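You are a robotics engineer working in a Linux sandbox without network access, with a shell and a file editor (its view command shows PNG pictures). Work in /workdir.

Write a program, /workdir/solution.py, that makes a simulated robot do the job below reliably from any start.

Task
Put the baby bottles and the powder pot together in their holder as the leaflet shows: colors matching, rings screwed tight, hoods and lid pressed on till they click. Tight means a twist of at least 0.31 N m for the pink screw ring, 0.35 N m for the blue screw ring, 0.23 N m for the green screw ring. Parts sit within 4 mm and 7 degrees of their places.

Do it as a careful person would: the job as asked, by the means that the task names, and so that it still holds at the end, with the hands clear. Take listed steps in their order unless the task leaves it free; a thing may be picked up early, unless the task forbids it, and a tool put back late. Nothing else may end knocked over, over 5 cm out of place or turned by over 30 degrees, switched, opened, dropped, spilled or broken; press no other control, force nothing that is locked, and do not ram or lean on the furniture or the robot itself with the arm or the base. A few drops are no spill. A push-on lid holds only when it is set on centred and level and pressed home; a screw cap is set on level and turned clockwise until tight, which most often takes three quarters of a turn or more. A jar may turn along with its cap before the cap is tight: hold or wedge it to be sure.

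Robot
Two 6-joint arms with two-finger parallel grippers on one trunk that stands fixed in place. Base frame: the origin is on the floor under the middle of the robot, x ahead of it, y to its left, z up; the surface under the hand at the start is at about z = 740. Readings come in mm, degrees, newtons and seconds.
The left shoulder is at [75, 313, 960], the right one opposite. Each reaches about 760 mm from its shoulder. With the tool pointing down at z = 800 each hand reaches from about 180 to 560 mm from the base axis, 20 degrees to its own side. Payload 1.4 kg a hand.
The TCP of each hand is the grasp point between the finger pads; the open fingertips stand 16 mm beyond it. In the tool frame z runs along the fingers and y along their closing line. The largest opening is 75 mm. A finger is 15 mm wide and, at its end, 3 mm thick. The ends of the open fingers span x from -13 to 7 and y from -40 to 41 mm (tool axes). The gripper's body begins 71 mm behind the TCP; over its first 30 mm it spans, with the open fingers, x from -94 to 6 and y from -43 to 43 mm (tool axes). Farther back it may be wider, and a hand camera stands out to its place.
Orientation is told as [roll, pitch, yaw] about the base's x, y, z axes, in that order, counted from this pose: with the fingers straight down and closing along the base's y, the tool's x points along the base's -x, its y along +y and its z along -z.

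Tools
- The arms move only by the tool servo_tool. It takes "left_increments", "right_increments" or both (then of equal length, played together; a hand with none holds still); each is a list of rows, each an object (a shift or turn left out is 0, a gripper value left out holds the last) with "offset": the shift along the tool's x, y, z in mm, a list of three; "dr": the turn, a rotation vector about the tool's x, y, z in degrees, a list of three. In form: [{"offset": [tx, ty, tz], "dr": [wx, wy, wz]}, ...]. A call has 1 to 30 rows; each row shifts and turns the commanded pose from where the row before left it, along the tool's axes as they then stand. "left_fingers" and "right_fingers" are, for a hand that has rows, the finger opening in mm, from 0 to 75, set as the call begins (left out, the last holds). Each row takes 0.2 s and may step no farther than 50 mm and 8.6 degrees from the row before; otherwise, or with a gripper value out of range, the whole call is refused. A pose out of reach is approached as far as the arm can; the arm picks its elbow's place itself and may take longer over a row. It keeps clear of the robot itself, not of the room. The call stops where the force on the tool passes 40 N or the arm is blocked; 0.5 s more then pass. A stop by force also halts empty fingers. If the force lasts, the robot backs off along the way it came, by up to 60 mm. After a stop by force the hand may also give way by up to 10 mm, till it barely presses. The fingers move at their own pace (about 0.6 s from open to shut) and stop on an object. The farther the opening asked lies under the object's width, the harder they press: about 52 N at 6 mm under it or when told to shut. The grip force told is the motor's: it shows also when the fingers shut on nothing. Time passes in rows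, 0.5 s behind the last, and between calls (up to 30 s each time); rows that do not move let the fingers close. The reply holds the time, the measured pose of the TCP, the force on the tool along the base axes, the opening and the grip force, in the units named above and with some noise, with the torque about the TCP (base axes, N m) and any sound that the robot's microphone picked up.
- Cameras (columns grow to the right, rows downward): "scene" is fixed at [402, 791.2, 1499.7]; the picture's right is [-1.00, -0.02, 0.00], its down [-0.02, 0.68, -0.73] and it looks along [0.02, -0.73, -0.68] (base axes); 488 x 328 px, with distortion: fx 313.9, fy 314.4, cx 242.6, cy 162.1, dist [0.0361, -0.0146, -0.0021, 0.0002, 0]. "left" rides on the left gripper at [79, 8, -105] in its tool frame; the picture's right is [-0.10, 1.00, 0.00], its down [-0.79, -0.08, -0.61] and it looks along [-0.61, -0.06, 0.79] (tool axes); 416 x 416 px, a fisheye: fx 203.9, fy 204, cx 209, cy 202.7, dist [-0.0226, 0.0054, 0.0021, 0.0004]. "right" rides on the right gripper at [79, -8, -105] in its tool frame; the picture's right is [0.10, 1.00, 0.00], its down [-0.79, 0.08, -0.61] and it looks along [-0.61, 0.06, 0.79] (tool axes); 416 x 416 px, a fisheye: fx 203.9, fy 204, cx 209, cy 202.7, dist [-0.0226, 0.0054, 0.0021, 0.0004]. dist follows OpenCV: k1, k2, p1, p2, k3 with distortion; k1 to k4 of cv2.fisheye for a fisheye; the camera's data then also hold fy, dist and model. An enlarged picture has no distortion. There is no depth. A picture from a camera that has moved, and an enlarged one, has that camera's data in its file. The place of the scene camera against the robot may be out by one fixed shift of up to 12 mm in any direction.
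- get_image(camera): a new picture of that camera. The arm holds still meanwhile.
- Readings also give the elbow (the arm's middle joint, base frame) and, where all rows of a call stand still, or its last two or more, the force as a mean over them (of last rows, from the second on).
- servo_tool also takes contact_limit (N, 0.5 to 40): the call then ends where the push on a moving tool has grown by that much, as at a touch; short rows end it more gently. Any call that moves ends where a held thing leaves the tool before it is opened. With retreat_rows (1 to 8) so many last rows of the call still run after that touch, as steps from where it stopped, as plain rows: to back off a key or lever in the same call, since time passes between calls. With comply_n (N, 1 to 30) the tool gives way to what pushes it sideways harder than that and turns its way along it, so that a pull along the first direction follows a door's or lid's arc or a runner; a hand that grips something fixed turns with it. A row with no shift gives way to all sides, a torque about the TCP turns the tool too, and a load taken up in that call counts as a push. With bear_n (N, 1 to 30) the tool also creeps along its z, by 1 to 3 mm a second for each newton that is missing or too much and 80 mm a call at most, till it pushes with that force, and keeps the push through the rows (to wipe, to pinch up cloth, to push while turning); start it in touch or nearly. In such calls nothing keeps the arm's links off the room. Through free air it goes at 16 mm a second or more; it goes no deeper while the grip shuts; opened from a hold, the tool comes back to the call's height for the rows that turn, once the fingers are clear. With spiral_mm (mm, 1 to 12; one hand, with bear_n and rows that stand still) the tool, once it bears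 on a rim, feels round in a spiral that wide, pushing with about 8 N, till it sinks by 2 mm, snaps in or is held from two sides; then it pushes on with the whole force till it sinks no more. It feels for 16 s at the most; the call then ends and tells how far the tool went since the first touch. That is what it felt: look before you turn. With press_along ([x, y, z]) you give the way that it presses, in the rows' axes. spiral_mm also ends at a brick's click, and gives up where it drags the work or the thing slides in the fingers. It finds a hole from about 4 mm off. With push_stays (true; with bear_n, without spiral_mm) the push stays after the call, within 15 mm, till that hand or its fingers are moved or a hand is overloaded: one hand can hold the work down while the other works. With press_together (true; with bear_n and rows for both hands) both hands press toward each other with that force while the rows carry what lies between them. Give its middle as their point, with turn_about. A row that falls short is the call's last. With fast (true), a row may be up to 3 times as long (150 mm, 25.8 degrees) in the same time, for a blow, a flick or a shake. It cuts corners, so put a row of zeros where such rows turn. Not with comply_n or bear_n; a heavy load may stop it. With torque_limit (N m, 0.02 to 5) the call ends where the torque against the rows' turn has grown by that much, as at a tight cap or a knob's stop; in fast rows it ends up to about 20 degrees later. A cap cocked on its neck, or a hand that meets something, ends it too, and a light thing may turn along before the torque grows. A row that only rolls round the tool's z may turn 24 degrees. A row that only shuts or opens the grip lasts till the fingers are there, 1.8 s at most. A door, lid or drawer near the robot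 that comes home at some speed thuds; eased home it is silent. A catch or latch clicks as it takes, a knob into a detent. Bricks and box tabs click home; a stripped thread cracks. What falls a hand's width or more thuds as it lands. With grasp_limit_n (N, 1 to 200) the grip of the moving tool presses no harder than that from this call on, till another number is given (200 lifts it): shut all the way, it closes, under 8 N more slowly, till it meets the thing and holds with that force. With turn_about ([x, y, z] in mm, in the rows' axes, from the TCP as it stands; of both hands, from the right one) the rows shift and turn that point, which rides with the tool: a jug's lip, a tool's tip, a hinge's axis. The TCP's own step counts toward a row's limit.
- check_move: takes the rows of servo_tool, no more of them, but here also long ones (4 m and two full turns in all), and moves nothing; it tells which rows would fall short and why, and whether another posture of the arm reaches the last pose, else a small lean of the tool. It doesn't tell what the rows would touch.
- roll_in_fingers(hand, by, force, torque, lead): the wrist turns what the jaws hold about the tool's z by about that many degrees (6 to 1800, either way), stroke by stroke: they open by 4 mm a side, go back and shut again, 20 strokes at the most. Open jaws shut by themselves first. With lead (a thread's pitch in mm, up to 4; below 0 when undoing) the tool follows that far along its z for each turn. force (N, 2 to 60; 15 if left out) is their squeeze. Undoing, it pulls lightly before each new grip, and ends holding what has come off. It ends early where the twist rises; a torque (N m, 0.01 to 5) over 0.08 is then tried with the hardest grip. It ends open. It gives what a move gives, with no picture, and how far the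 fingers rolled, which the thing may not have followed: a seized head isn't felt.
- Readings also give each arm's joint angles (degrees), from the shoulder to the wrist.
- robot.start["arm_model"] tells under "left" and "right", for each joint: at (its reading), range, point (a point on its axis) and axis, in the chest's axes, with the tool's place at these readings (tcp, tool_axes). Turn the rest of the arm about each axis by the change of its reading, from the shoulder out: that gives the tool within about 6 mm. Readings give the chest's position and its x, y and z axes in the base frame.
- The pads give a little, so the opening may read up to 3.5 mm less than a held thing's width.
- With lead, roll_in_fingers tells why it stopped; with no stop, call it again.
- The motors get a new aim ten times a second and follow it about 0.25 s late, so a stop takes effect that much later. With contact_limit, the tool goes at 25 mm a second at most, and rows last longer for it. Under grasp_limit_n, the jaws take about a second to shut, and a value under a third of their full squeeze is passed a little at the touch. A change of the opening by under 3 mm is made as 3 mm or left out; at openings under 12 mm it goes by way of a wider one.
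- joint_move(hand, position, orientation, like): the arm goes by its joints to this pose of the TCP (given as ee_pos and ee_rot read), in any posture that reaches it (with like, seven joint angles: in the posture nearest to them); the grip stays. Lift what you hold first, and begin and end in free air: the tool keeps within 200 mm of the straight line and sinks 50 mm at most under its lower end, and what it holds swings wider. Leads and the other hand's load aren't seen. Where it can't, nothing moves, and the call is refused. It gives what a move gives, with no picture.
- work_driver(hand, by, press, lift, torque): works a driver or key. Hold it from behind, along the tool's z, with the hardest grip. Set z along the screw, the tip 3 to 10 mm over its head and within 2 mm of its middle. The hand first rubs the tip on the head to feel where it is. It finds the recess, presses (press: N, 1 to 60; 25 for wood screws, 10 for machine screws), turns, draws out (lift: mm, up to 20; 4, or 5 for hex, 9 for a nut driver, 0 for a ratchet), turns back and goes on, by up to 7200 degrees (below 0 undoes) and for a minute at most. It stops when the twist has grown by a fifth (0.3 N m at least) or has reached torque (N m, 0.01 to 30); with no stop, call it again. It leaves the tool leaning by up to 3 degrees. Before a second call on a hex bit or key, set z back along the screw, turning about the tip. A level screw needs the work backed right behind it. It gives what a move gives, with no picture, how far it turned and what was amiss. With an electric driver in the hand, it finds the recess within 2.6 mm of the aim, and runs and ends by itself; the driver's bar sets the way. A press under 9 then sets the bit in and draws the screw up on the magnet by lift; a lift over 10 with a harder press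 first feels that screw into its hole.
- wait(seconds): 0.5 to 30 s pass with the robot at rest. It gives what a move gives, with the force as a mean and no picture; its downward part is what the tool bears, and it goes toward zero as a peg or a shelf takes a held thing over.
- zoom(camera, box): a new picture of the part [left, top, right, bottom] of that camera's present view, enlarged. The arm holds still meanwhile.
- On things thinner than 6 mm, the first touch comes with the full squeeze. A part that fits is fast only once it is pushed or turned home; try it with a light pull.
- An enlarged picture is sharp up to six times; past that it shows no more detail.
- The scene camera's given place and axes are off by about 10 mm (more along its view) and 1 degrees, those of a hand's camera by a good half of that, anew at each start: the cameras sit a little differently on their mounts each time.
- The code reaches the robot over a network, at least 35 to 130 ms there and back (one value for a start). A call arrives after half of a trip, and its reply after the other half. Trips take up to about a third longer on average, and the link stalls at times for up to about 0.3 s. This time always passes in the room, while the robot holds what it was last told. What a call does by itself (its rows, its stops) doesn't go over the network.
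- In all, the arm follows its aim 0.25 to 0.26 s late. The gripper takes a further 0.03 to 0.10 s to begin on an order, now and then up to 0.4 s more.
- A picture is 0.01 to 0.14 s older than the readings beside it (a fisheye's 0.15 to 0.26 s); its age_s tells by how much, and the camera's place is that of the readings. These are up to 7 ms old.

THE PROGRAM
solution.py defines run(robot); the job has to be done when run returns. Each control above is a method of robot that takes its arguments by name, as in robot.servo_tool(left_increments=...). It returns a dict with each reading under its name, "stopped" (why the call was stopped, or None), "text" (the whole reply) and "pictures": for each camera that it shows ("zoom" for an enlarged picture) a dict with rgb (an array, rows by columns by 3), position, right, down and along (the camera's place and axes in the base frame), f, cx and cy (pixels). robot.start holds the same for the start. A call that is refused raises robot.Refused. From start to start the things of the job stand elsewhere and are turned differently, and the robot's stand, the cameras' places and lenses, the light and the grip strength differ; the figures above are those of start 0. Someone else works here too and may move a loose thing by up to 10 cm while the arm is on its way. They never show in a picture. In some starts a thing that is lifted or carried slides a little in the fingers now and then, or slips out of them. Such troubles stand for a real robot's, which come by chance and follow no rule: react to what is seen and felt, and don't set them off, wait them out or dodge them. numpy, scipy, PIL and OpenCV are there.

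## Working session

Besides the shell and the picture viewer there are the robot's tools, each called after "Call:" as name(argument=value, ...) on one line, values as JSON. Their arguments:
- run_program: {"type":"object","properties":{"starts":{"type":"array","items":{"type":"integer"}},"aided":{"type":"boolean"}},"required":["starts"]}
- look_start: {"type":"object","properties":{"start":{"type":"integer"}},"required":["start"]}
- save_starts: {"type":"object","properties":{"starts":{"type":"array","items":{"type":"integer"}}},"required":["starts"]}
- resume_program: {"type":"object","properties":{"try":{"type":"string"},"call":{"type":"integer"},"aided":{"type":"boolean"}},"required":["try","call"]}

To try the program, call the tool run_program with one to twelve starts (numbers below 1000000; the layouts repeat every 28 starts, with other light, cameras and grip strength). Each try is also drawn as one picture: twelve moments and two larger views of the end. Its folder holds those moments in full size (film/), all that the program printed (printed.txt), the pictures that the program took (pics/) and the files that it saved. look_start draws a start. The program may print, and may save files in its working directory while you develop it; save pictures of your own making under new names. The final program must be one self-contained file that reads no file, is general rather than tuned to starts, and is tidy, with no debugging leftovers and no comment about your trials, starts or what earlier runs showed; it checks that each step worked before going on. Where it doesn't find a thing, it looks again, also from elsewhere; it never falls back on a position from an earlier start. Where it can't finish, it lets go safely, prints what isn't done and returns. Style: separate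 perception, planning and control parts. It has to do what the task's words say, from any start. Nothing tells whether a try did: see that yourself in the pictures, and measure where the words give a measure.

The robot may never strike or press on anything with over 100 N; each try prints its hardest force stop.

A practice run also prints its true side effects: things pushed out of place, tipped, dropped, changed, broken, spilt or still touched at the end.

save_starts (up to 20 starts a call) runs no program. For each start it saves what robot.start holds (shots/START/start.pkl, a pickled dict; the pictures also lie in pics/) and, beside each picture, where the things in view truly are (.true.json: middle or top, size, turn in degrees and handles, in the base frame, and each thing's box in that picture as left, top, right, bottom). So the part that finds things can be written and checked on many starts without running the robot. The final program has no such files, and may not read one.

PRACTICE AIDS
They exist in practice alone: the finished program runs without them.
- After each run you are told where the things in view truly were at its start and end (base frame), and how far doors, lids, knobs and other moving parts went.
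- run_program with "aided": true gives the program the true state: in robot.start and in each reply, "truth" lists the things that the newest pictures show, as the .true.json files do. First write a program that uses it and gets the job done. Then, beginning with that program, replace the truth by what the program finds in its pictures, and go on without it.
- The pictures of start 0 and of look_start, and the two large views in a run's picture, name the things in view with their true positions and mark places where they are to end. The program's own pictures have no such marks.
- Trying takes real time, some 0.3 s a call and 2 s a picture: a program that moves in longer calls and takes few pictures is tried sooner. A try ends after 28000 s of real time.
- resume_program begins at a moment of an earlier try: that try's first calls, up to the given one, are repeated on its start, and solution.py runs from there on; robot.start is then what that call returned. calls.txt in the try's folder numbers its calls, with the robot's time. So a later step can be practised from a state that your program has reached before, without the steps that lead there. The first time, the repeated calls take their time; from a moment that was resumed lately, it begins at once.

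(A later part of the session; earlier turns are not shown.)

```bash
cd /workdir; cat src/b_models.py; cat exp/z_log.py exp/zz.py
```

```text
# =============================================================================
# Models of the parts and of the gripper
# =============================================================================

def box(xs, ys, zs):
    return list(itertools.product(xs, ys, zs))


def along(corners, spacing):
    """Points about evenly spread along a polyline, with its direction at each."""
    corners = np.asarray(corners, float)
    points, tangents = [], []
    for a, b in zip(corners, corners[1:]):
        count = max(1, int(round(length(b - a) / spacing)))
        points.append(a + np.outer((np.arange(count) + 0.5) / count, b - a))
        tangents.append(np.tile(unit(b - a), (count, 1)))
    return np.vstack(points), np.vstack(tangents)


class Shape:
    """A body of revolution. Its profile runs (radius, height) from the bottom, round the outside.

    painted lists the profile's segments that bear the part's colour (all, if left out), faint those on which it
    only shows from close by. The largest patch of that colour has its middle at the height mark and shows an area
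    of about patch mm2; vivid tells how saturated it looks. bulk is the profile of what else must not be touched.
    soft is the width at which a part is gripped that gives in the fingers.
    """
    HALO = 50
    SWELL = 1.012   # colours bleed, so that a part looks a little wider than it is

    def __init__(self, profile, patch, mark, painted=None, faint=(), centre=None, bulk=(), vivid=1.0, soft=0.0):
        self.profile = np.array(profile, float) * [self.SWELL, 1.0]
        self.start, self.end = self.profile[:-1], self.profile[1:]
        step = unit(self.end - self.start)
        self.normal = np.c_[step[:, 1], -step[:, 0]]
        count = len(self.start)
        self.painted = np.isin(np.arange(count), range(count) if painted is None else painted)
        self.faint = np.isin(np.arange(count), faint)
        self.radius, self.height = self.profile.max(0)
        self.middle, self.span = self.height / 2 * Z, np.hypot(self.radius, self.height / 2)
        self.patch, self.mark, self.vivid, self.soft = patch, mark * Z, vivid, soft
        self.centre = (self.height / 2 if centre is None else centre) * Z
        rim = np.vstack([along(line, 0.5)[0] for line in (profile, bulk) if len(line)])
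        widths = np.full(int(self.height) + 2 * self.HALO, -1.0)
        np.maximum.at(widths, np.round(rim[:, 1]).astype(int) + self.HALO, rim[:, 0])
        self.reach = widths.max()
        self.distances = ndimage.distance_transform_edt(np.arange(self.reach + self.HALO) > widths[:, None] + 0.5)
        levels = np.flatnonzero(widths >= 0)
        levels = np.unique(np.r_[levels[::15], levels[-1], np.flatnonzero(widths == self.reach)[[0, -1]]])
        self.skin = np.vstack([widths[z] * direction(np.arange(0, 360, 30)) + (z - self.HALO) * Z for z in levels])

    def distance(self, points):
        """About how far points in the shape's own frame lie from it."""
        z, r = points[..., 2] + self.HALO + 0.5, np.hypot(points[..., 0], points[..., 1]) + 0.5
        near_z, near_r = np.clip(z, 0, len(self.distances) - 1), np.minimum(r, self.distances.shape[1] - 1)
        return self.distances[near_z.astype(int), near_r.astype(int)] + np.maximum(np.abs(z - near_z), r - near_r)

    def hit(self, eye, rays):
        """For each ray from the eye: its multiple at the first hit (inf if none) and the segment."""
        (r0, z0), (r1, z1) = self.start.T, self.end.T
        level = z0 == z1
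        slope = (r1 - r0) / np.where(level, 1.0, z1 - z0)
        rise = np.where(np.abs(rays[:, 2:]) < 1e-9, 1e-9, rays[:, 2:])
        at_eye = r0 + slope * (eye[2] - z0)
        a = np.sum(rays[:, :2] ** 2, 1)[:, None] - (slope * rise) ** 2
        b = (rays[:, :2] @ eye[:2])[:, None] - slope * rise * at_eye
        c = eye[:2] @ eye[:2] - at_eye ** 2
        root = np.sqrt(np.where(b * b - a * c >= 0, b * b - a * c, np.nan))
        a = np.where(np.abs(a) < 1e-12, 1e-12, a)
        t = np.stack([(-b - root) / a, (-b + root) / a])
        z = eye[2] + t * rise
        t = np.where((t > 0) & ((z - z0) * (z - z1) <= 0), t, np.inf).min(0)
        plane = (z0 - eye[2]) / rise
        r = np.hypot(eye[0] + plane * rays[:, :1], eye[1] + plane * rays[:, 1:2])
        t = np.where(level, np.where((plane > 0) & ((r - r0) * (r - r1) <= 0), plane, np.inf), t)
        return t.min(1), t.argmin(1)

    def edges(self, eye, spacing):
        """Points and tangents of the rims and outlines that may show from the eye."""
        points, tangents = [], []
        for i in range(1, len(self.start)):
            r, z = self.profile[i]
            before, after = self.normal[i - 1], self.normal[i]
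            ring = direction(np.linspace(0, 360, int(np.clip(6.3 * r / spacing, 8, 90)), endpoint=False))
            rim = r * ring + z * Z
            sight = eye - rim
            faces = [n[0] * np.sum(ring * sight, 1) + n[1] * sight[:, 2] > 0 for n in (before, after)]
            marked = before @ after < 0.75 or self.painted[i - 1] != self.painted[i]
            shows = (faces[0] != faces[1]) | (faces[0] & marked)
            points.append(rim[shows])
            tangents.append(np.cross(Z, ring[shows]))
        for a, b, n in zip(self.start, self.end, self.normal):
            if n[0] < 0.05:
                continue
            cosine = (n[0] * a[0] + n[1] * (a[1] - eye[2])) / (n[0] * max(length(eye[:2]), 1e-6))
            count = int(min(length(b - a) / spacing, 30))
            if abs(cosine) < 1 and count:
                r, z = (a + np.outer((np.arange(count) + 0.5) / count, b - a)).T
                for sign in (-1, 1):
                    out = direction(heading(eye) + sign * np.degrees(np.arccos(cosine)))
                    points.append(np.outer(r, out) + np.outer(z, Z))
                    tangents.append(np.tile(unit((b - a)[0] * out + (b - a)[1] * Z), (count, 1)))
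        return np.vstack(points), np.vstack(tangents)


# A feeder is a bottle with its vent, teat and ring on, once the ring is screwed down.
SHAPES = {
    "bottle": Shape([(0, 0), (24.4, 0), (25.9, 1.5), (25.9, 11.5), (26.1, 18.5), (26, 70.2), (26.1, 81.7),
                     (26, 85.5), (17.9, 98), (17.9, 112), (15.9, 112), (15.9, 98), (0, 98)],
                    560, 76, painted=[3, 5], centre=80, bulk=[(26, 0), (26, 92)], vivid=0.6),
    "pot": Shape([(0, 0), (24.5, 0), (26, 1.5), (26, 52), (21.8, 52), (21.8, 61), (18.6, 61), (18.6, 52),
                  (0, 52)], 3200, 32, centre=50),
    "vent": Shape([(0, 0), (2.5, 0.6), (3.9, 3.3), (3.9, 79.3), (11.1, 79.3), (14.1, 85), (17, 85), (17, 90),
                   (8.55, 90), (8.55, 98.2), (7.2, 100.2), (0, 100.2)], 1050, 72, centre=87.5),
    "teat": Shape([(0, 0), (17.5, 0), (17.5, 2.5), (13.4, 2.5), (13.4, 12), (12.4, 15.7), (10, 19.5), (7, 23),
                   (5.5, 27), (5.1, 28.5), (5.6, 31.5), (3.5, 36), (0, 36)],
                  700, 11, painted=range(3, 12), faint=range(3), centre=8, soft=27.1),
    "ring": Shape([(19, 0), (26, 0), (26, 13.3), (21.9, 13.3), (21.9, 21.5), (14.3, 21.5), (14.3, 13.3),
                   (19, 13.3), (19, 0)], 1900, 11, centre=15),
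    "feeder": Shape([(0, 0), (24.4, 0), (25.9, 1.5), (25.9, 11.5), (26.1, 18.5), (26, 70.2), (26.1, 81.7), (26, 85.5),
                     (17.9, 98), (17.9, 101.3), (26, 101.3), (26, 114.6), (21.9, 114.6), (21.9, 122.8), (13.4, 122.8),
                     (13.4, 129), (10, 136.5), (5.5, 144), (5.6, 148.5), (3.5, 153), (0, 153)],
                    1500, 112, painted=[3, 5, 9, 10, 11, 12, 13], centre=108, bulk=[(26, 0), (26, 110)], vivid=0.7),
    "hood": Shape([(0, 0), (26, 0), (25.4, 41), (23, 43), (12, 44.5), (0, 45)], 3000, 23, centre=30, soft=50.8),
    "lid": Shape([(0, 0), (26, 0), (26, 11), (25, 12), (0, 12)], 2200, 6),
    "well": Shape([(27.2, 0), (32, 0), (32, 26), (30, 26), (27.2, 23.5), (27.2, 0)], 2200, 13, centre=20,
                  bulk=[(50, -8), (50, 0)]),
}
PLATE = 8.0
WELL_PITCH = 80.0
WELL_ORDER = ("pink", "blue", "green", "yellow")
WELL_OFFSETS = WELL_PITCH * (np.arange(4) - 1.5)
BOTTLE_COLOURS = WELL_ORDER[:3]
# The leaflet's order, and how high over its well's floor each part ends.
SEATS = {"pot": 0.0, "bottle": 0.0, "vent": 27.0, "teat": 117.0, "feeder": 0.0, "ring": 101.3, "lid": 52.0,
         "hood": 114.6}
STEPS = list(SEATS)
STACKS = {**dict.fromkeys(BOTTLE_COLOURS, ("bottle", "vent", "teat", "ring", "hood")), "yellow": ("pot", "lid")}
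OWN_COLOURS = {"pot": "cream", "vent": "teal", "teat": "amber"}


def kit(stacks):
    """The kind and colour of each part that the stacks are made of."""
    return [(kind, OWN_COLOURS.get(kind, colour)) for colour, kinds in stacks.items() for kind in ("well", *kinds)]


KIT = kit(STACKS)


@dataclass(eq=False)
class Part:
    """A thing of the set. Its pose's z runs along its axis; well is the one that it sits in, once it does."""
    kind: str
    colour: str
    pose: np.ndarray
    well: "Part" = None

    @property
    def shape(self):
        return SHAPES[self.kind]

    @property
    def foot(self):
        return self.pose[:3, 3]

    @property
    def centre(self):
        return apply(self.pose, self.shape.centre)

    @property
    def axis(self):
        return self.pose[:3, 2]

    @property
    def skin(self):
        return apply(self.pose, self.shape.skin)

    @property
    def name(self):
        return f"{self.colour} {self.kind}"

    @property
    def loose(self):
        return self.kind != "well" and self.well is None

    @property
    def frame(self):
        """The pose with its y level, and upright if it nearly is. A well keeps its x along the holder."""
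        if self.axis[2] > 0.97:
            return pose(self.centre - self.shape.centre, about(2, heading(self.pose[:3, 0]) * (self.kind == "well")))
        return pose(self.foot, about(2, heading(self.axis)) @ about(1, angle_between(self.axis, Z)))

    def at(self, place, fixed=False):
        """A copy at another pose; a fixed one doesn't count as loose."""
        return Part(self.kind, self.colour, place, self.well or (self if fixed else None))

    def seated(self, well):
        return Part(self.kind, self.colour, pose(well.foot + SEATS[self.kind] * Z), well)


class Block:
    """A convex body, given by its corners."""

    def __init__(self, corners):
        self.middle = np.mean(corners, 0)
        self.span = length(corners - self.middle).max()
        self.planes = np.unique(ConvexHull(corners).equations.round(6), axis=0)

    def hit(self, eye, rays):
        toward = rays @ self.planes[:, :3].T
        t = -(self.planes[:, :3] @ eye + self.planes[:, 3]) / np.where(np.abs(toward) < 1e-9, 1e-9, toward)
        enter, leave = np.where(toward < 0, t, -np.inf).max(1), np.where(toward >= 0, t, np.inf).min(1)
        return np.where((enter < leave) & (enter > 0), enter, np.inf), np.zeros(len(rays), int)


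# One finger in tool axes, with y counted outward from its pad. The edges are those that its camera sees.
FINGER_EDGES = ([(-45.3, 1.9, -30), (-35.1, 1.2, -19), (-25, 0.5, -8), (-17.8, 0, 0), (-13.4, 0, 5), (-7.9, 0, 12)],
                [(7.5, 0.5, 13), (7.5, 2, 13)],
                [(7.5, 2.5, 11), (7.7, 3.5, 4), (7.4, 5, -3), (7.4, 6.7, -13), (8.3, 12, -28), (8.2, 18.3, -43)])
FINGER_PIECES = (box([-8, 8], [-0.3, 3], [14]) + box([-30, 8], [-0.3, 7.2], [-13]),
                 box([-30, 8], [0, 7.2], [-13]) + box([-96, 9], [1, 28], [-58, -72]) + box([-96], [1, 12], [-46]))
PALM = (Block(box([-96, 10], [-48, 48], [-103, -62])), Block(box([-75, -12], [-32, 32], [-230, -100])))
FINGERTIP = 15.0
WIDEST = 75.0


def finger_points(points, opening):
    """Points of one finger as they lie on both fingers at an opening."""
    shifted_out = np.asarray(points, float) + opening / 2 * Y
    return np.vstack([shifted_out, shifted_out * [1, -1, 1]])


def gripper_blocks(opening):
    pieces = [half for piece in FINGER_PIECES for half in np.split(finger_points(piece, opening), 2)]
    return [Block(piece) for piece in pieces] + list(PALM)


# Sections of a finger as (z, lowest x, thickness).
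FINGER_SECTIONS = ((FINGERTIP, -7, 2.5), (7, -12, 3), (-2, -19, 5), (-11, -28, 6.5), (-20, -36, 9), (-30, -45, 12),
                   (-35, -62, 14), (-40, -79, 17), (-46, -96, 20), (-58, -96, 28))


def body_distance(points):
    """About how far points lie from the robot's mast, from its deck and from the bases of its arms."""
    x, y, z = np.moveaxis(points, -1, 0)
    deck, base = np.stack([x - 176, z - 854]), np.stack([np.hypot(x - 60, np.abs(y) - 300) - 72, z - 1000])
    return np.min([x - 110] + [np.hypot(*np.maximum(d, 0)) + np.minimum(d.max(0), 0) for d in (deck, base)], 0)


def gripper_balls(hand, opening):
    """Middles (tool axes) and radii of balls that together stand for the fingers, palm, wrist and camera."""
    finger = [(x, y, z) for z, low, thickness in FINGER_SECTIONS
              for x in np.linspace(low, 8, int((8 - low) / 13) + 2) for y in (0, thickness)]
    palm = box(np.linspace(-86, 0, 6), np.linspace(-38, 38, 5), [-72, -93])
    wrist = box([-44], [0], [-125, -166, -200])
    camera = [(x, 8 * SIDE[hand], -126) for x in (15, 35, 55)] + [(82, 8 * SIDE[hand], -122)]
    radii = 2 * len(finger) * [0] + len(palm) * [11] + len(wrist) * [38] + [14, 14, 14, 18]
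    return np.vstack([finger_points(finger, opening), palm, wrist, camera]), np.array(radii, float)


# ---------------------------------------------------------------- development log
import pickle, time as _time, functools, traceback, os, copy
np.set_printoptions(precision=1, suppress=True, linewidth=220)
_LOG = open('log.txt', 'w'); _PICS = open('looks.pkl', 'wb'); _S = dict(calls=0, job=None, depth=0, pics=0, truth=None)
def log(*a):
    j = _S['job']; t = j.body.reply['time'] if j else 0
    print('%6.1f #%d' % (t, _S['calls']), '  ' * _S['depth'], *a, file=_LOG, flush=True)
def _lean(T): return int(round(np.degrees(np.arcsin(-T[2, 0]))))
def _fmt(v):
    if isinstance(v, Part): return '%s@%s/%.0f' % (v.name, v.centre.round(1), angle_between(v.axis, Z))
    if isinstance(v, Arm): return v.hand[0].upper()
    if isinstance(v, Carry): return 'Carry(%s %s%s lean %d -> %s %s lean %d cost %.1f)' % (v.hand, _fmt(v.part), '' if v.handling is HANDLING[v.part.kind] else ' SPARE', _lean(v.part.frame @ v.grasp), 'seat' if v.goal.well else 'rest', v.goal.centre.round(), _lean(v.end), v.cost)
    if isinstance(v, np.ndarray) and v.shape == (4, 4): return 'T%s yaw %d lean %d' % (v[:3, 3].round(1), heading(-v[:3, 0]), _lean(v))
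    if isinstance(v, np.ndarray): return str(v.round(1)) if v.size < 7 else 'arr%s' % (v.shape,)
    if isinstance(v, (tuple, list)): return '(' + ', '.join(_fmt(x) for x in v[:5]) + ')'
    if isinstance(v, float): return '%.2f' % v
    if isinstance(v, Picture): return 'pic%d' % getattr(v, 'number', -1)
    if isinstance(v, Fit): return 'Fit q%.2f s%.2f' % (v.quality, v.share)
    if isinstance(v, Sighting): return 'Sight %.2f %s' % (v.score, _fmt(v.part))
    return str(v)[:60]
def _wrap(cls, name, after=None):
    f = getattr(cls, name)
    @functools.wraps(f)
    def g(self, *a, **k):
        log(name, *[_fmt(x) for x in a]); _S['depth'] += 1
        try: r = f(self, *a, **k)
        except Mishap as e: log('MISHAP', e); raise
        finally: _S['depth'] -= 1
        extra = after(self, *a) if after else ''
        if r is not None or extra: log(' ', name, '->', _fmt(r), extra or '')
        return r
    setattr(cls, name, g)
def _true(point, n=1):
    T = _S['truth'] or []
    T = sorted(T, key=lambda t: length(np.array(t['centre']) - point))[:n]
    return ' '.join('[%s %s yaw %s tilt %s z%s]' % (t['name'], t['centre'], t['yaw'], t['tilt'], t['foot_top_z']) for t in T)
_call = Body.call
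def _logged_call(self, control, ways=None, **k):
    r = _call(self, control, ways, **k); _S['calls'] += 1
    if r.get('truth'): _S['truth'] = r['truth']
    if control == 'servo_tool':
        special = {x: (v if isinstance(v, bool) else np.round(v, 2)) for x, v in k.items() if not x.endswith(('increments','along'))}
        for h in SIDE:
            if h + '_increments' in k and (r['stopped'] or r.get('heard') or set(special) - {'left_fingers', 'right_fingers'}):
                a = self.arms[h]
                log('.', h[0], len(k[h + '_increments']), ' '.join('%s=%s' % x for x in special.items()), _fmt(a.tool), 'F', r.get(h + '_mean force', r[h + '_ft_force']), 'M', r[h + '_ft_torque'], 'w', a.opening, r.get('heard') or '', (r['stopped'] or '')[:70],
                    {x: v for x, v in r.items() if not x.startswith(('left', 'right', 'chest', 'stop')) and x not in ('stopped', 'text', 'time', 'truth', 'pictures', 'heard')} or '')
    return r
Body.call = _logged_call
_pinit = Picture.__init__
def _logged_picture(self, data, arm):
    _pinit(self, data, arm); j = _S['job']; self.number = _S['pics']; _S['pics'] += 1
    d = dict(data); d['rgb'] = cv2.imencode('.png', data['rgb'])[1]
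    parts = [(p.kind, p.colour, p.pose, j.parts.index(p.well) if p.well else None) for p in j.parts] if j else []
    pickle.dump(dict(n=self.number, data=d, hand=arm.hand, q=arm.q, slack=arm.slack, w=arm.opening, model=dict(arm.model.__dict__), parts=parts, truth=_S['truth'], held=j.parts.index(j.hold.part) if j and j.hold else None), _PICS); _PICS.flush()
Picture.__init__ = _logged_picture
def _wrapf(name, show):
    f = globals()[name]
    def g(*a, **k):
        r = f(*a, **k); s = show(r, *a)
        if s: log('~', name, s)
        return r
    globals()[name] = g
_wrapf('fit_tilted', lambda r, pic, part, *a: '%s %s d%s score %.2f %s' % (_fmt(pic), _fmt(r[0]), (r[0].centre - part.centre).round(1), r[1], _true(r[0].centre)))
_wrapf('overlap', lambda r, pic, part, *a: part.well is not None and not pic.lens.fisheye and _S['job'].hold is not None and '%s %.2f' % (part.kind, r))
_wrapf('judge', lambda r, pic, part, *a: not pic.lens.fisheye and '%s %s d%s %s' % (_fmt(pic), _fmt(r), (r.part.centre - part.centre).round(1), _true(r.part.centre)))
_wrapf('fit_parts', lambda r, pic, parts, *a: not pic.lens.fisheye and (len(parts) > 1 or parts[0].kind == 'well' or np.array_equal(a[1], (10, 10, 2.0))) and _S['job'] and _S['job'].planner and '%s %s %s d%s' % (_fmt(pic), [p.kind for p in parts], _fmt(r), (apply(r.motion, parts[-1].centre) - parts[-1].centre).round(1)))
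_review = review
def review(picture, parts, carried):
    before = [p.centre for p in parts]; gone = _review(picture, parts, carried)
    moved = ['%s %s' % (p.name, (p.centre - b).round()) for p, b in zip(parts, before) if length(p.centre - b) > 9]
    if moved or gone: log('~ review', _fmt(picture), 'moved', moved, 'gone', [p.name for p in gone])
    return gone
for _n in ('take_stock', 'look_round', 'take', 'relay', 'seat', 'sight_seat', 'press', 'tighten', 'screw_down', 'steady', 'twist', 'press_home', 'let_go', 'lower_on', 'inspect', 'put_away', 'put_aside', 'put_down_here'):
    _wrap(Job, _n)
_wrap(Job, 'look_at_held', lambda j, arm: 'inside %s axis %s' % (j.hold.inside[:3, 3].round(1), (100 * j.hold.inside[:3, 2]).round()))
_lo = Job.lower_on
def _lower(self, arm, end, seat):
    r = _lo(self, arm, end, seat); log('  lowered', ((arm.tool @ self.hold.inside)[:3, 3] - seat).round(1)); return r
Job.lower_on = _lower
_mv = Body.move
def _move(self, routes, *a, **k):
    r = _mv(self, routes, *a, **k)
    if r == FELL_SHORT: log('SHORT', {h: (self.arms[h].q - routes[h][-1]).round(1) for h in routes}, {h: self.arms[h].q for h in routes})
    return r
Body.move = _move
_centre = Arm.centre
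def _logged_centre(self, point, target, within):
    a = (target - apply(self.tool, point)).round(1); c = _S['calls']; _centre(self, point, target, within)
    log('centre', a, '->', (target - apply(self.tool, point)).round(1), _S['calls'] - c)
Arm.centre = _logged_centre
_step = Job.step
def _logged_step(self):
    state = {k: v for k, v in self.__dict__.items() if k not in ('body', 'arms')}
    arms = {h: {k: v for k, v in a.__dict__.items() if k != 'body'} for h, a in self.arms.items()}
    def plain(o):
        return o
    if not os.path.exists('room.pkl'): pickle.dump(self.planner.room.__dict__, open('room.pkl', 'wb'))
    P = self.parts
    pickle.dump(dict(parts=[(p.kind, p.colour, p.pose, P.index(p.well) if p.well else None, p in self.fast, self.hops[p]) for p in P], front=self.planner.front,
                     failures=dict(self.failures), surveys=self.surveys, unsure=self.unsure, holder_set=self.holder_set,
                     arms={h: dict(model=dict(a.model.__dict__), lens=dict(a.lens.__dict__), q=a.q, slack=a.slack, droop=a.droop, trail=a.trail) for h, a in self.arms.items()}),
                open('state_%d.pkl' % _S['calls'], 'wb'))
    log('=== step, cpu %.0f' % _time.process_time())
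    if STOP_AT and STOP_AT(self): return False
    return _step(self)
Job.step = _logged_step
STOP_AT = lambda job: sum(job.failures.values()) > 7; RESUME = None; AIDED = True
def _resumed(robot, folder, call):
    st = pickle.load(open(f'{folder}/state_{call}.pkl', 'rb')); first = robot.start
    start = pickle.load(open('/workdir/shots/0/start.pkl', 'rb'))
    robot.start = dict(robot.wait(seconds=0.5), pictures=start['pictures']); job = Job(robot); _S['calls'] = call + 1
    for h, a in job.arms.items():
        d = st['arms'][h]; a.model.__dict__.update(d['model']); a.lens.__dict__.update(d['lens']); a.slack, a.droop, a.trail = d['slack'], d['droop'], d['trail']
    job.parts[:] = [Part(*p[:3]) for p in st['parts']]
    for p, (_, _, _, w, fast, hops) in zip(job.parts, st['parts']):
        p.well = None if w is None else job.parts[w]; job.hops[p] = hops
        if fast: job.fast.add(p)
    room = Room.__new__(Room); room.__dict__ = pickle.load(open(f'{folder}/room.pkl', 'rb'))
    job.planner = Planner({h: a.model for h, a in job.arms.items()}, room, job.parts); job.planner.front = st['front']
    job.surveys, job.unsure, job.holder_set = st['surveys'], st['unsure'], st['holder_set']
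    job.take_stock = lambda: None
    return job
def run(robot):
    job = _resumed(robot, *RESUME) if RESUME else Job(robot); _S['job'] = job
    try: job.assemble()
    except Mishap as mishap: print(f"Stopping: {mishap}")
    except Exception: traceback.print_exc(file=_LOG); _LOG.flush(); print(traceback.format_exc()[-900:])
    job.report(); print('time %.0f calls %d cpu %.0f' % (job.body.reply['time'], _S['calls'], _time.process_time()))

def yaws(job, arm, tag, colour):
    T=job.body.call('get_image',camera='scene').get('truth')
    if not T: return
    d={t['name']:t for t in T}
    r,b=d.get(colour+' screw ring'),d.get(colour+' baby bottle')
    s = 'TRUE %s' % tag
    if r and b: s+=' ring %s tilt %s/%s yaw %s/%s rel %s' % (r['centre'],r['tilt'],b['tilt'],r['yaw'],b['yaw'],(b['yaw']-r['yaw'])%360)
    else: s+=' '+str(list(d))[:200]
    log(s)
_tw = Job.twist
def _twist(self, arm, helper):
    c=self.hold.part.colour; first=inverse(helper.tool) @ arm.tool; axis=self.hold.inside[:3,2]
    if AIDED: yaws(self, arm, 'before', c)
    def bear(*a, **k):
        r = Arm.bear(arm, *a, **k)
        log('TW turned %.1f torque %.2f helper %.2f push %.1f' % (-turn_vector((inverse(first) @ inverse(helper.tool) @ arm.tool)[:3, :3]) @ axis, arm.reading("ft_torque") @ arm.tool[:3, :3] @ axis, helper.reading("ft_torque") @ arm.tool[:3, :3] @ axis, arm.reading("ft_force") @ arm.tool[:3, :3] @ axis), helper.opening)
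        return r
    arm.bear = bear
    try: r = _tw(self, arm, helper)
    finally: del arm.bear
    if AIDED: yaws(self, arm, 'after', c)
    return r
Job.twist = _twist
```

```bash
cd /workdir; cat src/c_vision.py src/d_calibration.py
```

```text
# =============================================================================
# Perception: pictures, colours and the fitting of shapes
# =============================================================================

# Hue and its tolerance, and the saturations at which a colour begins and ends. They are measured in
# log-chroma about grey, after the table's wood has been brought to its usual tint.
WOOD_TINT = np.array([0.19, -0.30])
COLOURS = {"pink": (14, 30, 0.24, 9), "blue": (143, 22, 0.25, 9), "teal": (191, 20, 0.28, 9),
           "green": (232, 22, 0.28, 9), "yellow": (283, 14, 0.62, 9), "amber": (298, 11, 0.53, 0.95)}


def log_chroma(rgb):
    logs = np.log(rgb + 4.0)
    return np.stack([logs[..., 0] - logs[..., 1], logs[..., 2] - logs[..., 1]], -1)


def sample(image, pixels):
    pixels = np.asarray(pixels, np.float32)
    rows = pixels.reshape(len(pixels), -1, 2)
    values = cv2.remap(image, rows[..., 0], rows[..., 1], cv2.INTER_LINEAR, borderMode=cv2.BORDER_REPLICATE)
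    return values.reshape(pixels.shape[:-1] + image.shape[2:])


def occluded(eye, points, bodies):
    """Which points lie behind one of the bodies, given with their poses."""
    covered, rays = np.zeros(len(points), bool), unit(points - eye)
    for body, place in bodies:
        local = inverse(place)
        own_eye = apply(local, eye)
        near = ~covered & (length(np.cross(rays @ place[:3, :3], body.middle - own_eye)) < body.span)
        if near.any():
            covered[near] = body.hit(own_eye, apply(local, points[near]) - own_eye)[0] < 0.997
    return covered


class Lens:
    def __init__(self, data):
        self.focal = np.array([data["f"], data.get("fy", data["f"])], float)
        self.middle = np.array([data["cx"], data["cy"]], float)
        self.fisheye = data.get("model") == "fisheye"
        self.dist = np.array(data["dist"][:4], float) if self.fisheye else np.zeros(4)
        self.size = np.array(data["rgb"].shape[1::-1], float)

    def bent(self, angle):
        return angle * (1 + np.polyval(self.dist[::-1], angle ** 2) * angle ** 2)

    def project(self, v):
        if self.fisheye:
            plane = unit(v[..., :2]) * self.bent(np.arctan2(length(v[..., :2]), v[..., 2]))[..., None]
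        else:
            plane = v[..., :2] / np.maximum(v[..., 2:], 1e-3)
        return plane * self.focal + self.middle

    def rays(self, pixels):
        plane = (np.asarray(pixels, float) - self.middle) / self.focal
        if not self.fisheye:
            return unit(np.concatenate([plane, np.ones_like(plane[..., :1])], -1))
        angle = seen = np.minimum(length(plane), 1.6)[..., None]
        for _ in range(4):
            angle = angle + seen - self.bent(angle)
        return np.concatenate([unit(plane) * np.sin(angle), np.cos(angle)], -1)

    def covers(self, pixels, margin=3.0):
        inside = np.all((pixels >= margin) & (pixels <= self.size - 1 - margin), -1)
        return inside & (length(pixels - self.middle) < 222 - margin) if self.fisheye else inside


class Picture:
    """A hand camera's picture with its lens, its colour maps and the arm's state when it was taken."""

    def __init__(self, data, arm):
        self.lens, self.model, self.q, self.slack = Lens(data), arm.model, arm.q, arm.slack
        self.rgb = cv2.GaussianBlur(data["rgb"].astype(np.float32), (0, 0), 0.7)
        self.opening, self.gripper = arm.opening, gripper_blocks(arm.opening)
        self.maps, self.shows_faint = {}, False
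        self.locate()

    def locate(self):
        self.tool = self.model.tool(self.q, self.slack)
        self.camera = self.tool @ self.model.mount
        self.eye = self.camera[:3, 3]

    def pixel_size(self, point):
        return length(point - self.eye) / self.lens.focal[0]

    def pixels(self, points):
        return self.lens.project(apply(inverse(self.camera), points))

    def rays(self, pixels):
        return self.lens.rays(pixels) @ self.camera[:3, :3].T

    def on_level(self, pixels, z):
        rays = self.rays(pixels)
        return self.eye + rays * ((z - self.eye[2]) / np.minimum(rays[..., 2:], -1e-3))

    def paint(self, part):
        return self.colour(part.colour, part.shape.vivid)

    def painted(self, shape):
        return shape.painted | shape.faint if self.shows_faint else shape.painted

    def colour(self, name, vivid=1.0):
        """How much each pixel looks like the colour, from 0 to 1."""
        if (name, vivid) not in self.maps:
            chroma = log_chroma(self.rgb) - self.model.tint + WOOD_TINT
            strength, light = length(chroma), self.rgb.max(-1)
            if name == "wood":
                match = ramp(length(chroma - WOOD_TINT), 0.15, 0.08)
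            elif name == "cream":
                match = ramp(length(chroma - 0.45 * WOOD_TINT), 0.16, 0.08) * ramp(light, 55, 75)
            elif name == "grey":
                match = ramp(strength, 0.4, 0.25)
            else:
                hue, spread, low, high = COLOURS[name]
                match = ramp(np.abs(wrap(heading(chroma) - hue)), 1.4 * spread, 0.7 * spread)
                match *= ramp(strength / vivid - low, -0.09, 0.09) * ramp(strength - high, 0.09, -0.09)
                match *= ramp(light, 25, 45)
            self.maps[name, vivid] = match.astype(np.float32)
        return self.maps[name, vivid]

    def hidden(self, points, others=()):
        """Which points lie behind the gripper or behind one of the given parts."""
        return occluded(self.eye, points, [(b, self.tool) for b in self.gripper] + [(p.shape, p.pose) for p in others])

    def grid(self, step):
        columns, rows = (np.arange(step / 2 - 0.5, size, step) for size in self.lens.size)
        return np.stack(np.meshgrid(columns, rows), -1)

    def open_view(self, parts=()):
        """A mask of the pixels that show neither the gripper nor one of the parts."""
        pixels = self.grid(4)
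        blocked = self.hidden(self.eye + 900.0 * self.rays(pixels.reshape(-1, 2))).reshape(pixels.shape[:2])
        blocked = ndimage.binary_dilation(blocked | ~self.lens.covers(pixels)).astype(np.uint8)
        blocked = cv2.resize(blocked, self.rgb.shape[1::-1], interpolation=cv2.INTER_NEAREST)
        for part in parts:
            if self.sees(part.centre, -30):
                hull = cv2.convexHull(np.round(self.pixels(part.skin)).astype(np.int32))
                cv2.fillConvexPoly(blocked, hull, 1)
                cv2.polylines(blocked, [hull], True, 1, int(8 / self.pixel_size(part.centre)) + 1)
        return blocked == 0

    def sees(self, point, margin=3.0):
        return (point - self.eye) @ self.camera[:3, 2] > 10 and self.lens.covers(self.pixels(point), margin)


@dataclass
class Outline:
    """Edge points of a part as a picture should show them."""
    points: np.ndarray
    pixels: np.ndarray
    normals: np.ndarray
    coloured: np.ndarray
    share: float


@dataclass
class Fit:
    """The motion that lays parts on a picture, how well their edges then agree and how much of them shows."""
    motion: np.ndarray
    quality: float = 0.0
    share: float = 0.0


def outline(picture, part, others=()):
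    """The visible edges; the normal of a colour edge points away from the colour."""
    shape, local = part.shape, np.linalg.inv(part.pose)
    eye = apply(local, picture.eye)
    points, tangents = shape.edges(eye, max(2.5 * picture.pixel_size(part.centre), 1.6))
    world = apply(part.pose, points)
    pixels = picture.pixels(world)
    normals = unit(picture.pixels(apply(part.pose, points + 0.1 * tangents)) - pixels)[:, ::-1] * [1, -1]
    sight = points - eye
    reach, _ = shape.hit(eye, sight * (1 - 1.0 / length(sight))[:, None])
    paint, face = [], []
    for sign in (-1, 1):
        t, segment = shape.hit(eye, picture.rays(pixels + 1.6 * sign * normals) @ local[:3, :3].T)
        paint.append(np.isfinite(t) & picture.painted(shape)[segment])
        face.append(np.where(np.isfinite(t), segment, -1))
    normals[paint[1] & ~paint[0]] *= -1
    own = (reach > 1) & (face[0] != face[1])
    shown = own & picture.lens.covers(pixels)
    shown[shown] = ~picture.hidden(world[shown], others)
    return Outline(world[shown], pixels[shown], normals[shown], (paint[0] != paint[1])[shown],
                   shown.sum() / max(own.sum(), 1))


def best_shift(picture, edges, reach):
    """The shift in the picture that best lays the colour edges of (part, outline) pairs on the colours' borders."""
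    step = max(1.0, reach / 14)
    line = np.arange(-reach, reach + 0.01, step)
    shifts = np.stack(np.meshgrid(line, line), -1).reshape(-1, 1, 2)
    pick = slice(None, None, sum(edge.coloured.sum() for _, edge in edges) // 100 + 1)
    scores = []
    for part, edge in edges:
        if edge.coloured.any():
            pixels, gap = edge.pixels[edge.coloured][pick], max(1.5, step) * edge.normals[edge.coloured][pick]
            match = picture.paint(part)
            scores.append(sample(match, shifts + pixels - gap) - sample(match, shifts + pixels + gap))
    return shifts[np.argmax(np.hstack(scores).mean(1) - 0.05 * length(shifts[:, 0]) / reach), 0]


def find_edges(picture, part, edge, reach):
    """For each model point: how far along its normal the picture's edge lies, and how clear it is."""
    offsets = np.arange(-np.ceil(reach) - 2.5, np.ceil(reach) + 2.6, 0.5)
    line = edge.pixels[:, None] + offsets[:, None] * edge.normals[:, None]
    rgb, match = sample(picture.rgb, line), sample(picture.paint(part), line)
    change = length(rgb[:, 6:-4] - rgb[:, 4:-6]) / (rgb.mean((1, 2))[:, None] + 15)
    border = np.clip(match[:, :-10] - match[:, 10:], 0, 1)
    offsets = offsets[5:-5]
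    gate = np.where(edge.coloured[:, None], 0.15 + border, 1.0)
    score = np.sqrt(change) * gate * np.exp(-0.5 * (offsets / (1.2 * reach)) ** 2)
    score[:, 1:-1] *= (change[:, 1:-1] >= change[:, :-2]) & (change[:, 1:-1] >= change[:, 2:])
    best = score[:, 1:-1].argmax(1) + 1
    rows = np.arange(len(best))
    before, peak, after = (change[rows, best + k] for k in (-1, 0, 1))
    fine = np.clip(0.5 * (before - after) / np.minimum(before - 2 * peak + after, -1e-6), -1, 1)
    clear = ramp(peak, 0.015, 0.06) * (score[rows, best] > 0)
    trust = np.where(edge.coloured, 0.2 + 0.8 * ramp(border[rows, best], 0, 0.5), 0.5)
    return offsets[best] + 0.5 * fine, clear * trust


def fit_edges(picture, parts, search, spread, tilt=0.0, others=(), axes=np.eye(3), pivot=None):
    """Fits parts, as one rigid body, to the picture's edges, from a guess that is off by up to search mm.

    spread and tilt tell how far the body may shift along each of the axes and turn about them, at the pivot.
    """
    doubts = (np.maximum(np.broadcast_to(v, 3), 1e-3) for v in (spread, tilt))
    prior = block_diag(*(axes @ np.diag(doubt ** -2.0) @ axes.T for doubt in doubts))
    pivot = np.mean([part.centre for part in parts], 0) if pivot is None else pivot
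    pixel = picture.pixel_size(pivot)
    state = np.zeros(6)

    def motion():
        return shifted(turned(pose(), turn(state[3:]), pivot), state[:3])

    def visible_edges():
        now = [part.at(motion() @ part.pose) for part in parts]
        edges = [(part, outline(picture, part, [*others, *(p for p in now if p is not part)])) for part in now]
        return [(part, edge) for part, edge in edges if len(edge.points)]

    edges = visible_edges()
    if search > 2.5 * pixel and sum(edge.coloured.sum() for _, edge in edges) >= 8:
        wanted = picture.rays(picture.pixels(pivot) + best_shift(picture, edges, search / pixel))
        across = (np.eye(3) - np.outer(wanted, wanted)) / 0.05
        state[:3] = np.linalg.solve(across + prior[:3, :3], across @ (picture.eye - pivot))
    for reach in np.geomspace(max(3.0, min(search, 3.5) / pixel), 2.0, 5):
        edges = visible_edges()
        if sum(len(edge.points) for _, edge in edges) < 12:
            return Fit(pose())
        found = [find_edges(picture, part, edge, reach) for part, edge in edges]
        offset, clear = (np.concatenate(column) for column in zip(*found))
        points, pixels, normals, coloured = (np.concatenate([getattr(edge, key) for _, edge in edges])
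                                             for key in ("points", "pixels", "normals", "coloured"))
        slope = np.stack([np.sum((picture.pixels(points + 0.1 * a) - pixels) * normals, 1) / 0.1
                          for a in np.eye(3)], 1)
        slope, step = np.c_[slope, np.radians(1.0) * np.cross(points - pivot - state[:3], slope)], np.zeros(6)
        for width in (reach, 0.6 * reach, 0.4 * reach, 0.4 * reach):
            miss = offset - slope @ step
            weight = clear / (1 + (miss / width) ** 2) ** 2 * min(1.0, 60 / len(clear)) / 0.5 ** 2
            normal = slope.T @ (weight[:, None] * slope)
            step = np.linalg.solve(normal + prior, slope.T @ (weight * offset) - prior @ state)
        state += step
    close = np.abs(offset - slope @ step) < max(0.8, 0.4 / pixel)
    judged = coloured if coloured.sum() >= 8 else np.ones(len(close), bool)
    return Fit(motion(), float(np.mean((clear * close)[judged])), max(edge.share for _, edge in edges))


def fit_parts(picture, parts, *settings):
    """Fits the parts' edges. From close by, faint faces may or may not show their colour; the better reading counts."""
    either, options = not picture.lens.fisheye and any(part.shape.faint.any() for part in parts), []
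    for picture.shows_faint in (False, True)[:1 + either]:
        options.append((fit_edges(picture, parts, *settings), picture.shows_faint))
    fit, picture.shows_faint = max(options, key=lambda option: option[0].quality)
    return fit


def overlap(picture, part, others=()):
    """How well the colour fills the part's painted faces, and only those, from 0 to 1."""
    shape, local = part.shape, np.linalg.inv(part.pose)
    corners = picture.pixels(apply(part.pose, box([-shape.radius, shape.radius], [-shape.radius, shape.radius],
                                                  [0, shape.height])))
    lines = np.linspace(corners.min(0) - 2, corners.max(0) + 2, 40 if shape.height > 90 else 26)
    pixels = np.stack(np.meshgrid(*lines.T), -1).reshape(-1, 2)
    rays = picture.rays(pixels)
    t, segment = shape.hit(apply(local, picture.eye), rays @ local[:3, :3].T)
    on = np.isfinite(t)
    points = picture.eye + rays * np.where(on, t - 0.5, length(part.centre - picture.eye) + 60)[:, None]
    shown = picture.lens.covers(pixels) & ~picture.hidden(points, others)
    painted = on & picture.painted(shape)[segment]
    if (painted & shown).sum() < 6:
        return 0.0
    match = sample(picture.paint(part), pixels[:, None])[:, 0] * shown
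    stray = match[~painted] * np.where(on[~painted], 0.3, 1.0)
    return float(match[painted].sum() / ((painted & shown).sum() + stray.sum()))


# =============================================================================
# Perception: where the hands and their cameras truly are
# =============================================================================

def camera_pose(data):
    u, _, v = np.linalg.svd(np.c_[data["right"], data["down"], data["along"]])
    return pose(data["position"], u @ v)


def wood_tint(pictures):
    """The colour of the table ahead of the robot, in log-chroma. It stands in for a grey card."""
    ahead = np.array(box(np.arange(380, 620, 6.0), np.arange(-220, 220, 6.0), [TABLE]))
    pixels = [(picture, picture.pixels(ahead)) for picture in pictures]
    rgb = np.vstack([sample(picture.rgb, at[:, None])[picture.lens.covers(at), 0] for picture, at in pixels])
    chroma = log_chroma(rgb)
    warm = (np.abs(chroma[:, 0] - 0.25) < 0.2) & (np.abs(chroma[:, 1] + 0.4) < 0.28) & (rgb.mean(1) > 60)
    return np.median(chroma[warm], 0) if warm.sum() > 500 else WOOD_TINT


def fit_mount(nominal, shots):
    """The camera's pose on the tool, from pictures of the empty fingers given as (data, opening)."""
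    points, tangents = (np.vstack(v) for v in zip(*(along(edge, 1.5) for edge in FINGER_EDGES)))
    tangents = np.vstack([tangents, tangents * [-1, 1, -1]])
    views = [(Lens(data), cv2.GaussianBlur(data["rgb"].max(-1).astype(np.float32), (0, 0), 0.6),
              finger_points(points, opening)) for data, opening in shots]

    def mount(x):
        return pose(nominal[:3, 3] + x[:3], turn(x[3:]) @ nominal[:3, :3])

    def seen(x, lens, edge):
        pixels = lens.project(apply(inverse(mount(x)), edge))
        ahead = lens.project(apply(inverse(mount(x)), edge + 0.1 * tangents))
        return pixels, unit(ahead - pixels)[:, ::-1] * [1, -1]

    def contrast(x):
        lens, light, edge = views[0]
        pixels, normals = seen(x, lens, edge)
        inside, outside = (sample(light, (pixels + k * normals)[:, None]) + 10 for k in (-3, 3))
        return np.mean(np.log(outside / inside))

    shifts = box(np.arange(-14, 15, 2.0), np.arange(-14, 15, 2.0), np.arange(-15, 16, 5.0))
    x = max((np.r_[nominal[:3, :3] @ shift, 0, 0, 0] for shift in shifts), key=contrast)
    for reach in (8, 6, 4, 3, 3):
        found = []
        for lens, light, edge in views:
            pixels, normals = seen(x, lens, edge)
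            offsets = np.arange(-reach - 1, reach + 1.01, 0.25)
            line = sample(light, pixels[:, None] + offsets[:, None] * normals[:, None])
            rise = line[:, 8:] - line[:, :-8]
            best, rows = rise.argmax(1), np.arange(len(edge))
            weight = ramp(rise[rows, best], 12, 35) * (line[rows, np.maximum(best - 2, 0)] < 85) * lens.covers(pixels)
            found.append((pixels + offsets[best + 4][:, None] * normals, normals, weight / 0.7))

        def misfit(v):
            misses = [np.sum((seen(v, lens, edge)[0] - at) * normals, 1) * weight
                      for (lens, _, edge), (at, normals, weight) in zip(views, found)]
            return np.concatenate(misses + [v / [5, 5, 5, 0.4, 0.4, 0.4]])

        x = least_squares(misfit, x, loss="soft_l1").x
    return mount(x)


class ArmModel:
    """Turns joint readings into the tool's true pose and back; it also knows its camera's mount and tint.

    The errors are, in turn: joint offsets, joint sag per N m, the base's shift and lean, the tool's shift and lean.
    """
    USUAL = np.array([0, 0, 0, 0, 0, 0, 0, 0.03, 0, 0.3, 0, 0, 0, 0, 0, 0, 0, 0, 0, 0, 0, 0, 0, 0], float)
    SPREAD = np.array([0.7, 0.8, 1.2, 2.2, 2.2, 2.2, 0.01, 0.04, 0.15, 0.4, 0.5, 0.01,
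                       10, 8, 5, 0.2, 0.4, 0.01, 1, 1, 2, 0.3, 0.3, 0.3])
    PLAY = np.array([0.16, 0.045, 0.025, 0.05, 0.06, 0.06])

    def __init__(self, hand, mount):
        self.hand, self.mount = hand, mount
        self.errors, self.tint = self.USUAL.copy(), WOOD_TINT

    def joint_error(self, q, slack):
        return self.errors[:6] + self.errors[6:12] * gravity_load(self.hand, q) - self.PLAY * slack

    def ends(self):
        base = turned(pose(), turn(self.errors[15:18]), arm_base(self.hand))
        return shifted(base, self.errors[12:15]), pose(self.errors[18:21], turn(self.errors[21:24]))

    def tool(self, q, slack=0.0):
        base, tip = self.ends()
        return base @ forward(self.hand, q + self.joint_error(q, slack)) @ tip

    def joints(self, tool, slack=0.0):
        base, tip = self.ends()
        q = inverse_kinematics(self.hand, inverse(base) @ tool @ inverse(tip))
        return q - self.joint_error(q - self.errors[:6], slack)

    def nearest(self, tool, most=8):
        """Joint angles for tool poses; at the end of its reach the tool leans outward by a few degrees at most."""
        q, tcp = self.joints(tool), tool[..., :3, 3]
        sideways = np.cross(unit(flat(tcp - arm_base(self.hand))), Z)
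        for lean in range(1, int(most) + 1):
            short = (joint_room(q) < 1) | ~(q[..., 2] > 21)
            if not short.any():
                break
            leaning = self.joints(turned(tool, turn(lean * sideways), tcp))
            q = np.where((short & (joint_room(leaning) > joint_room(q)))[..., None], leaning, q)
        return q
```

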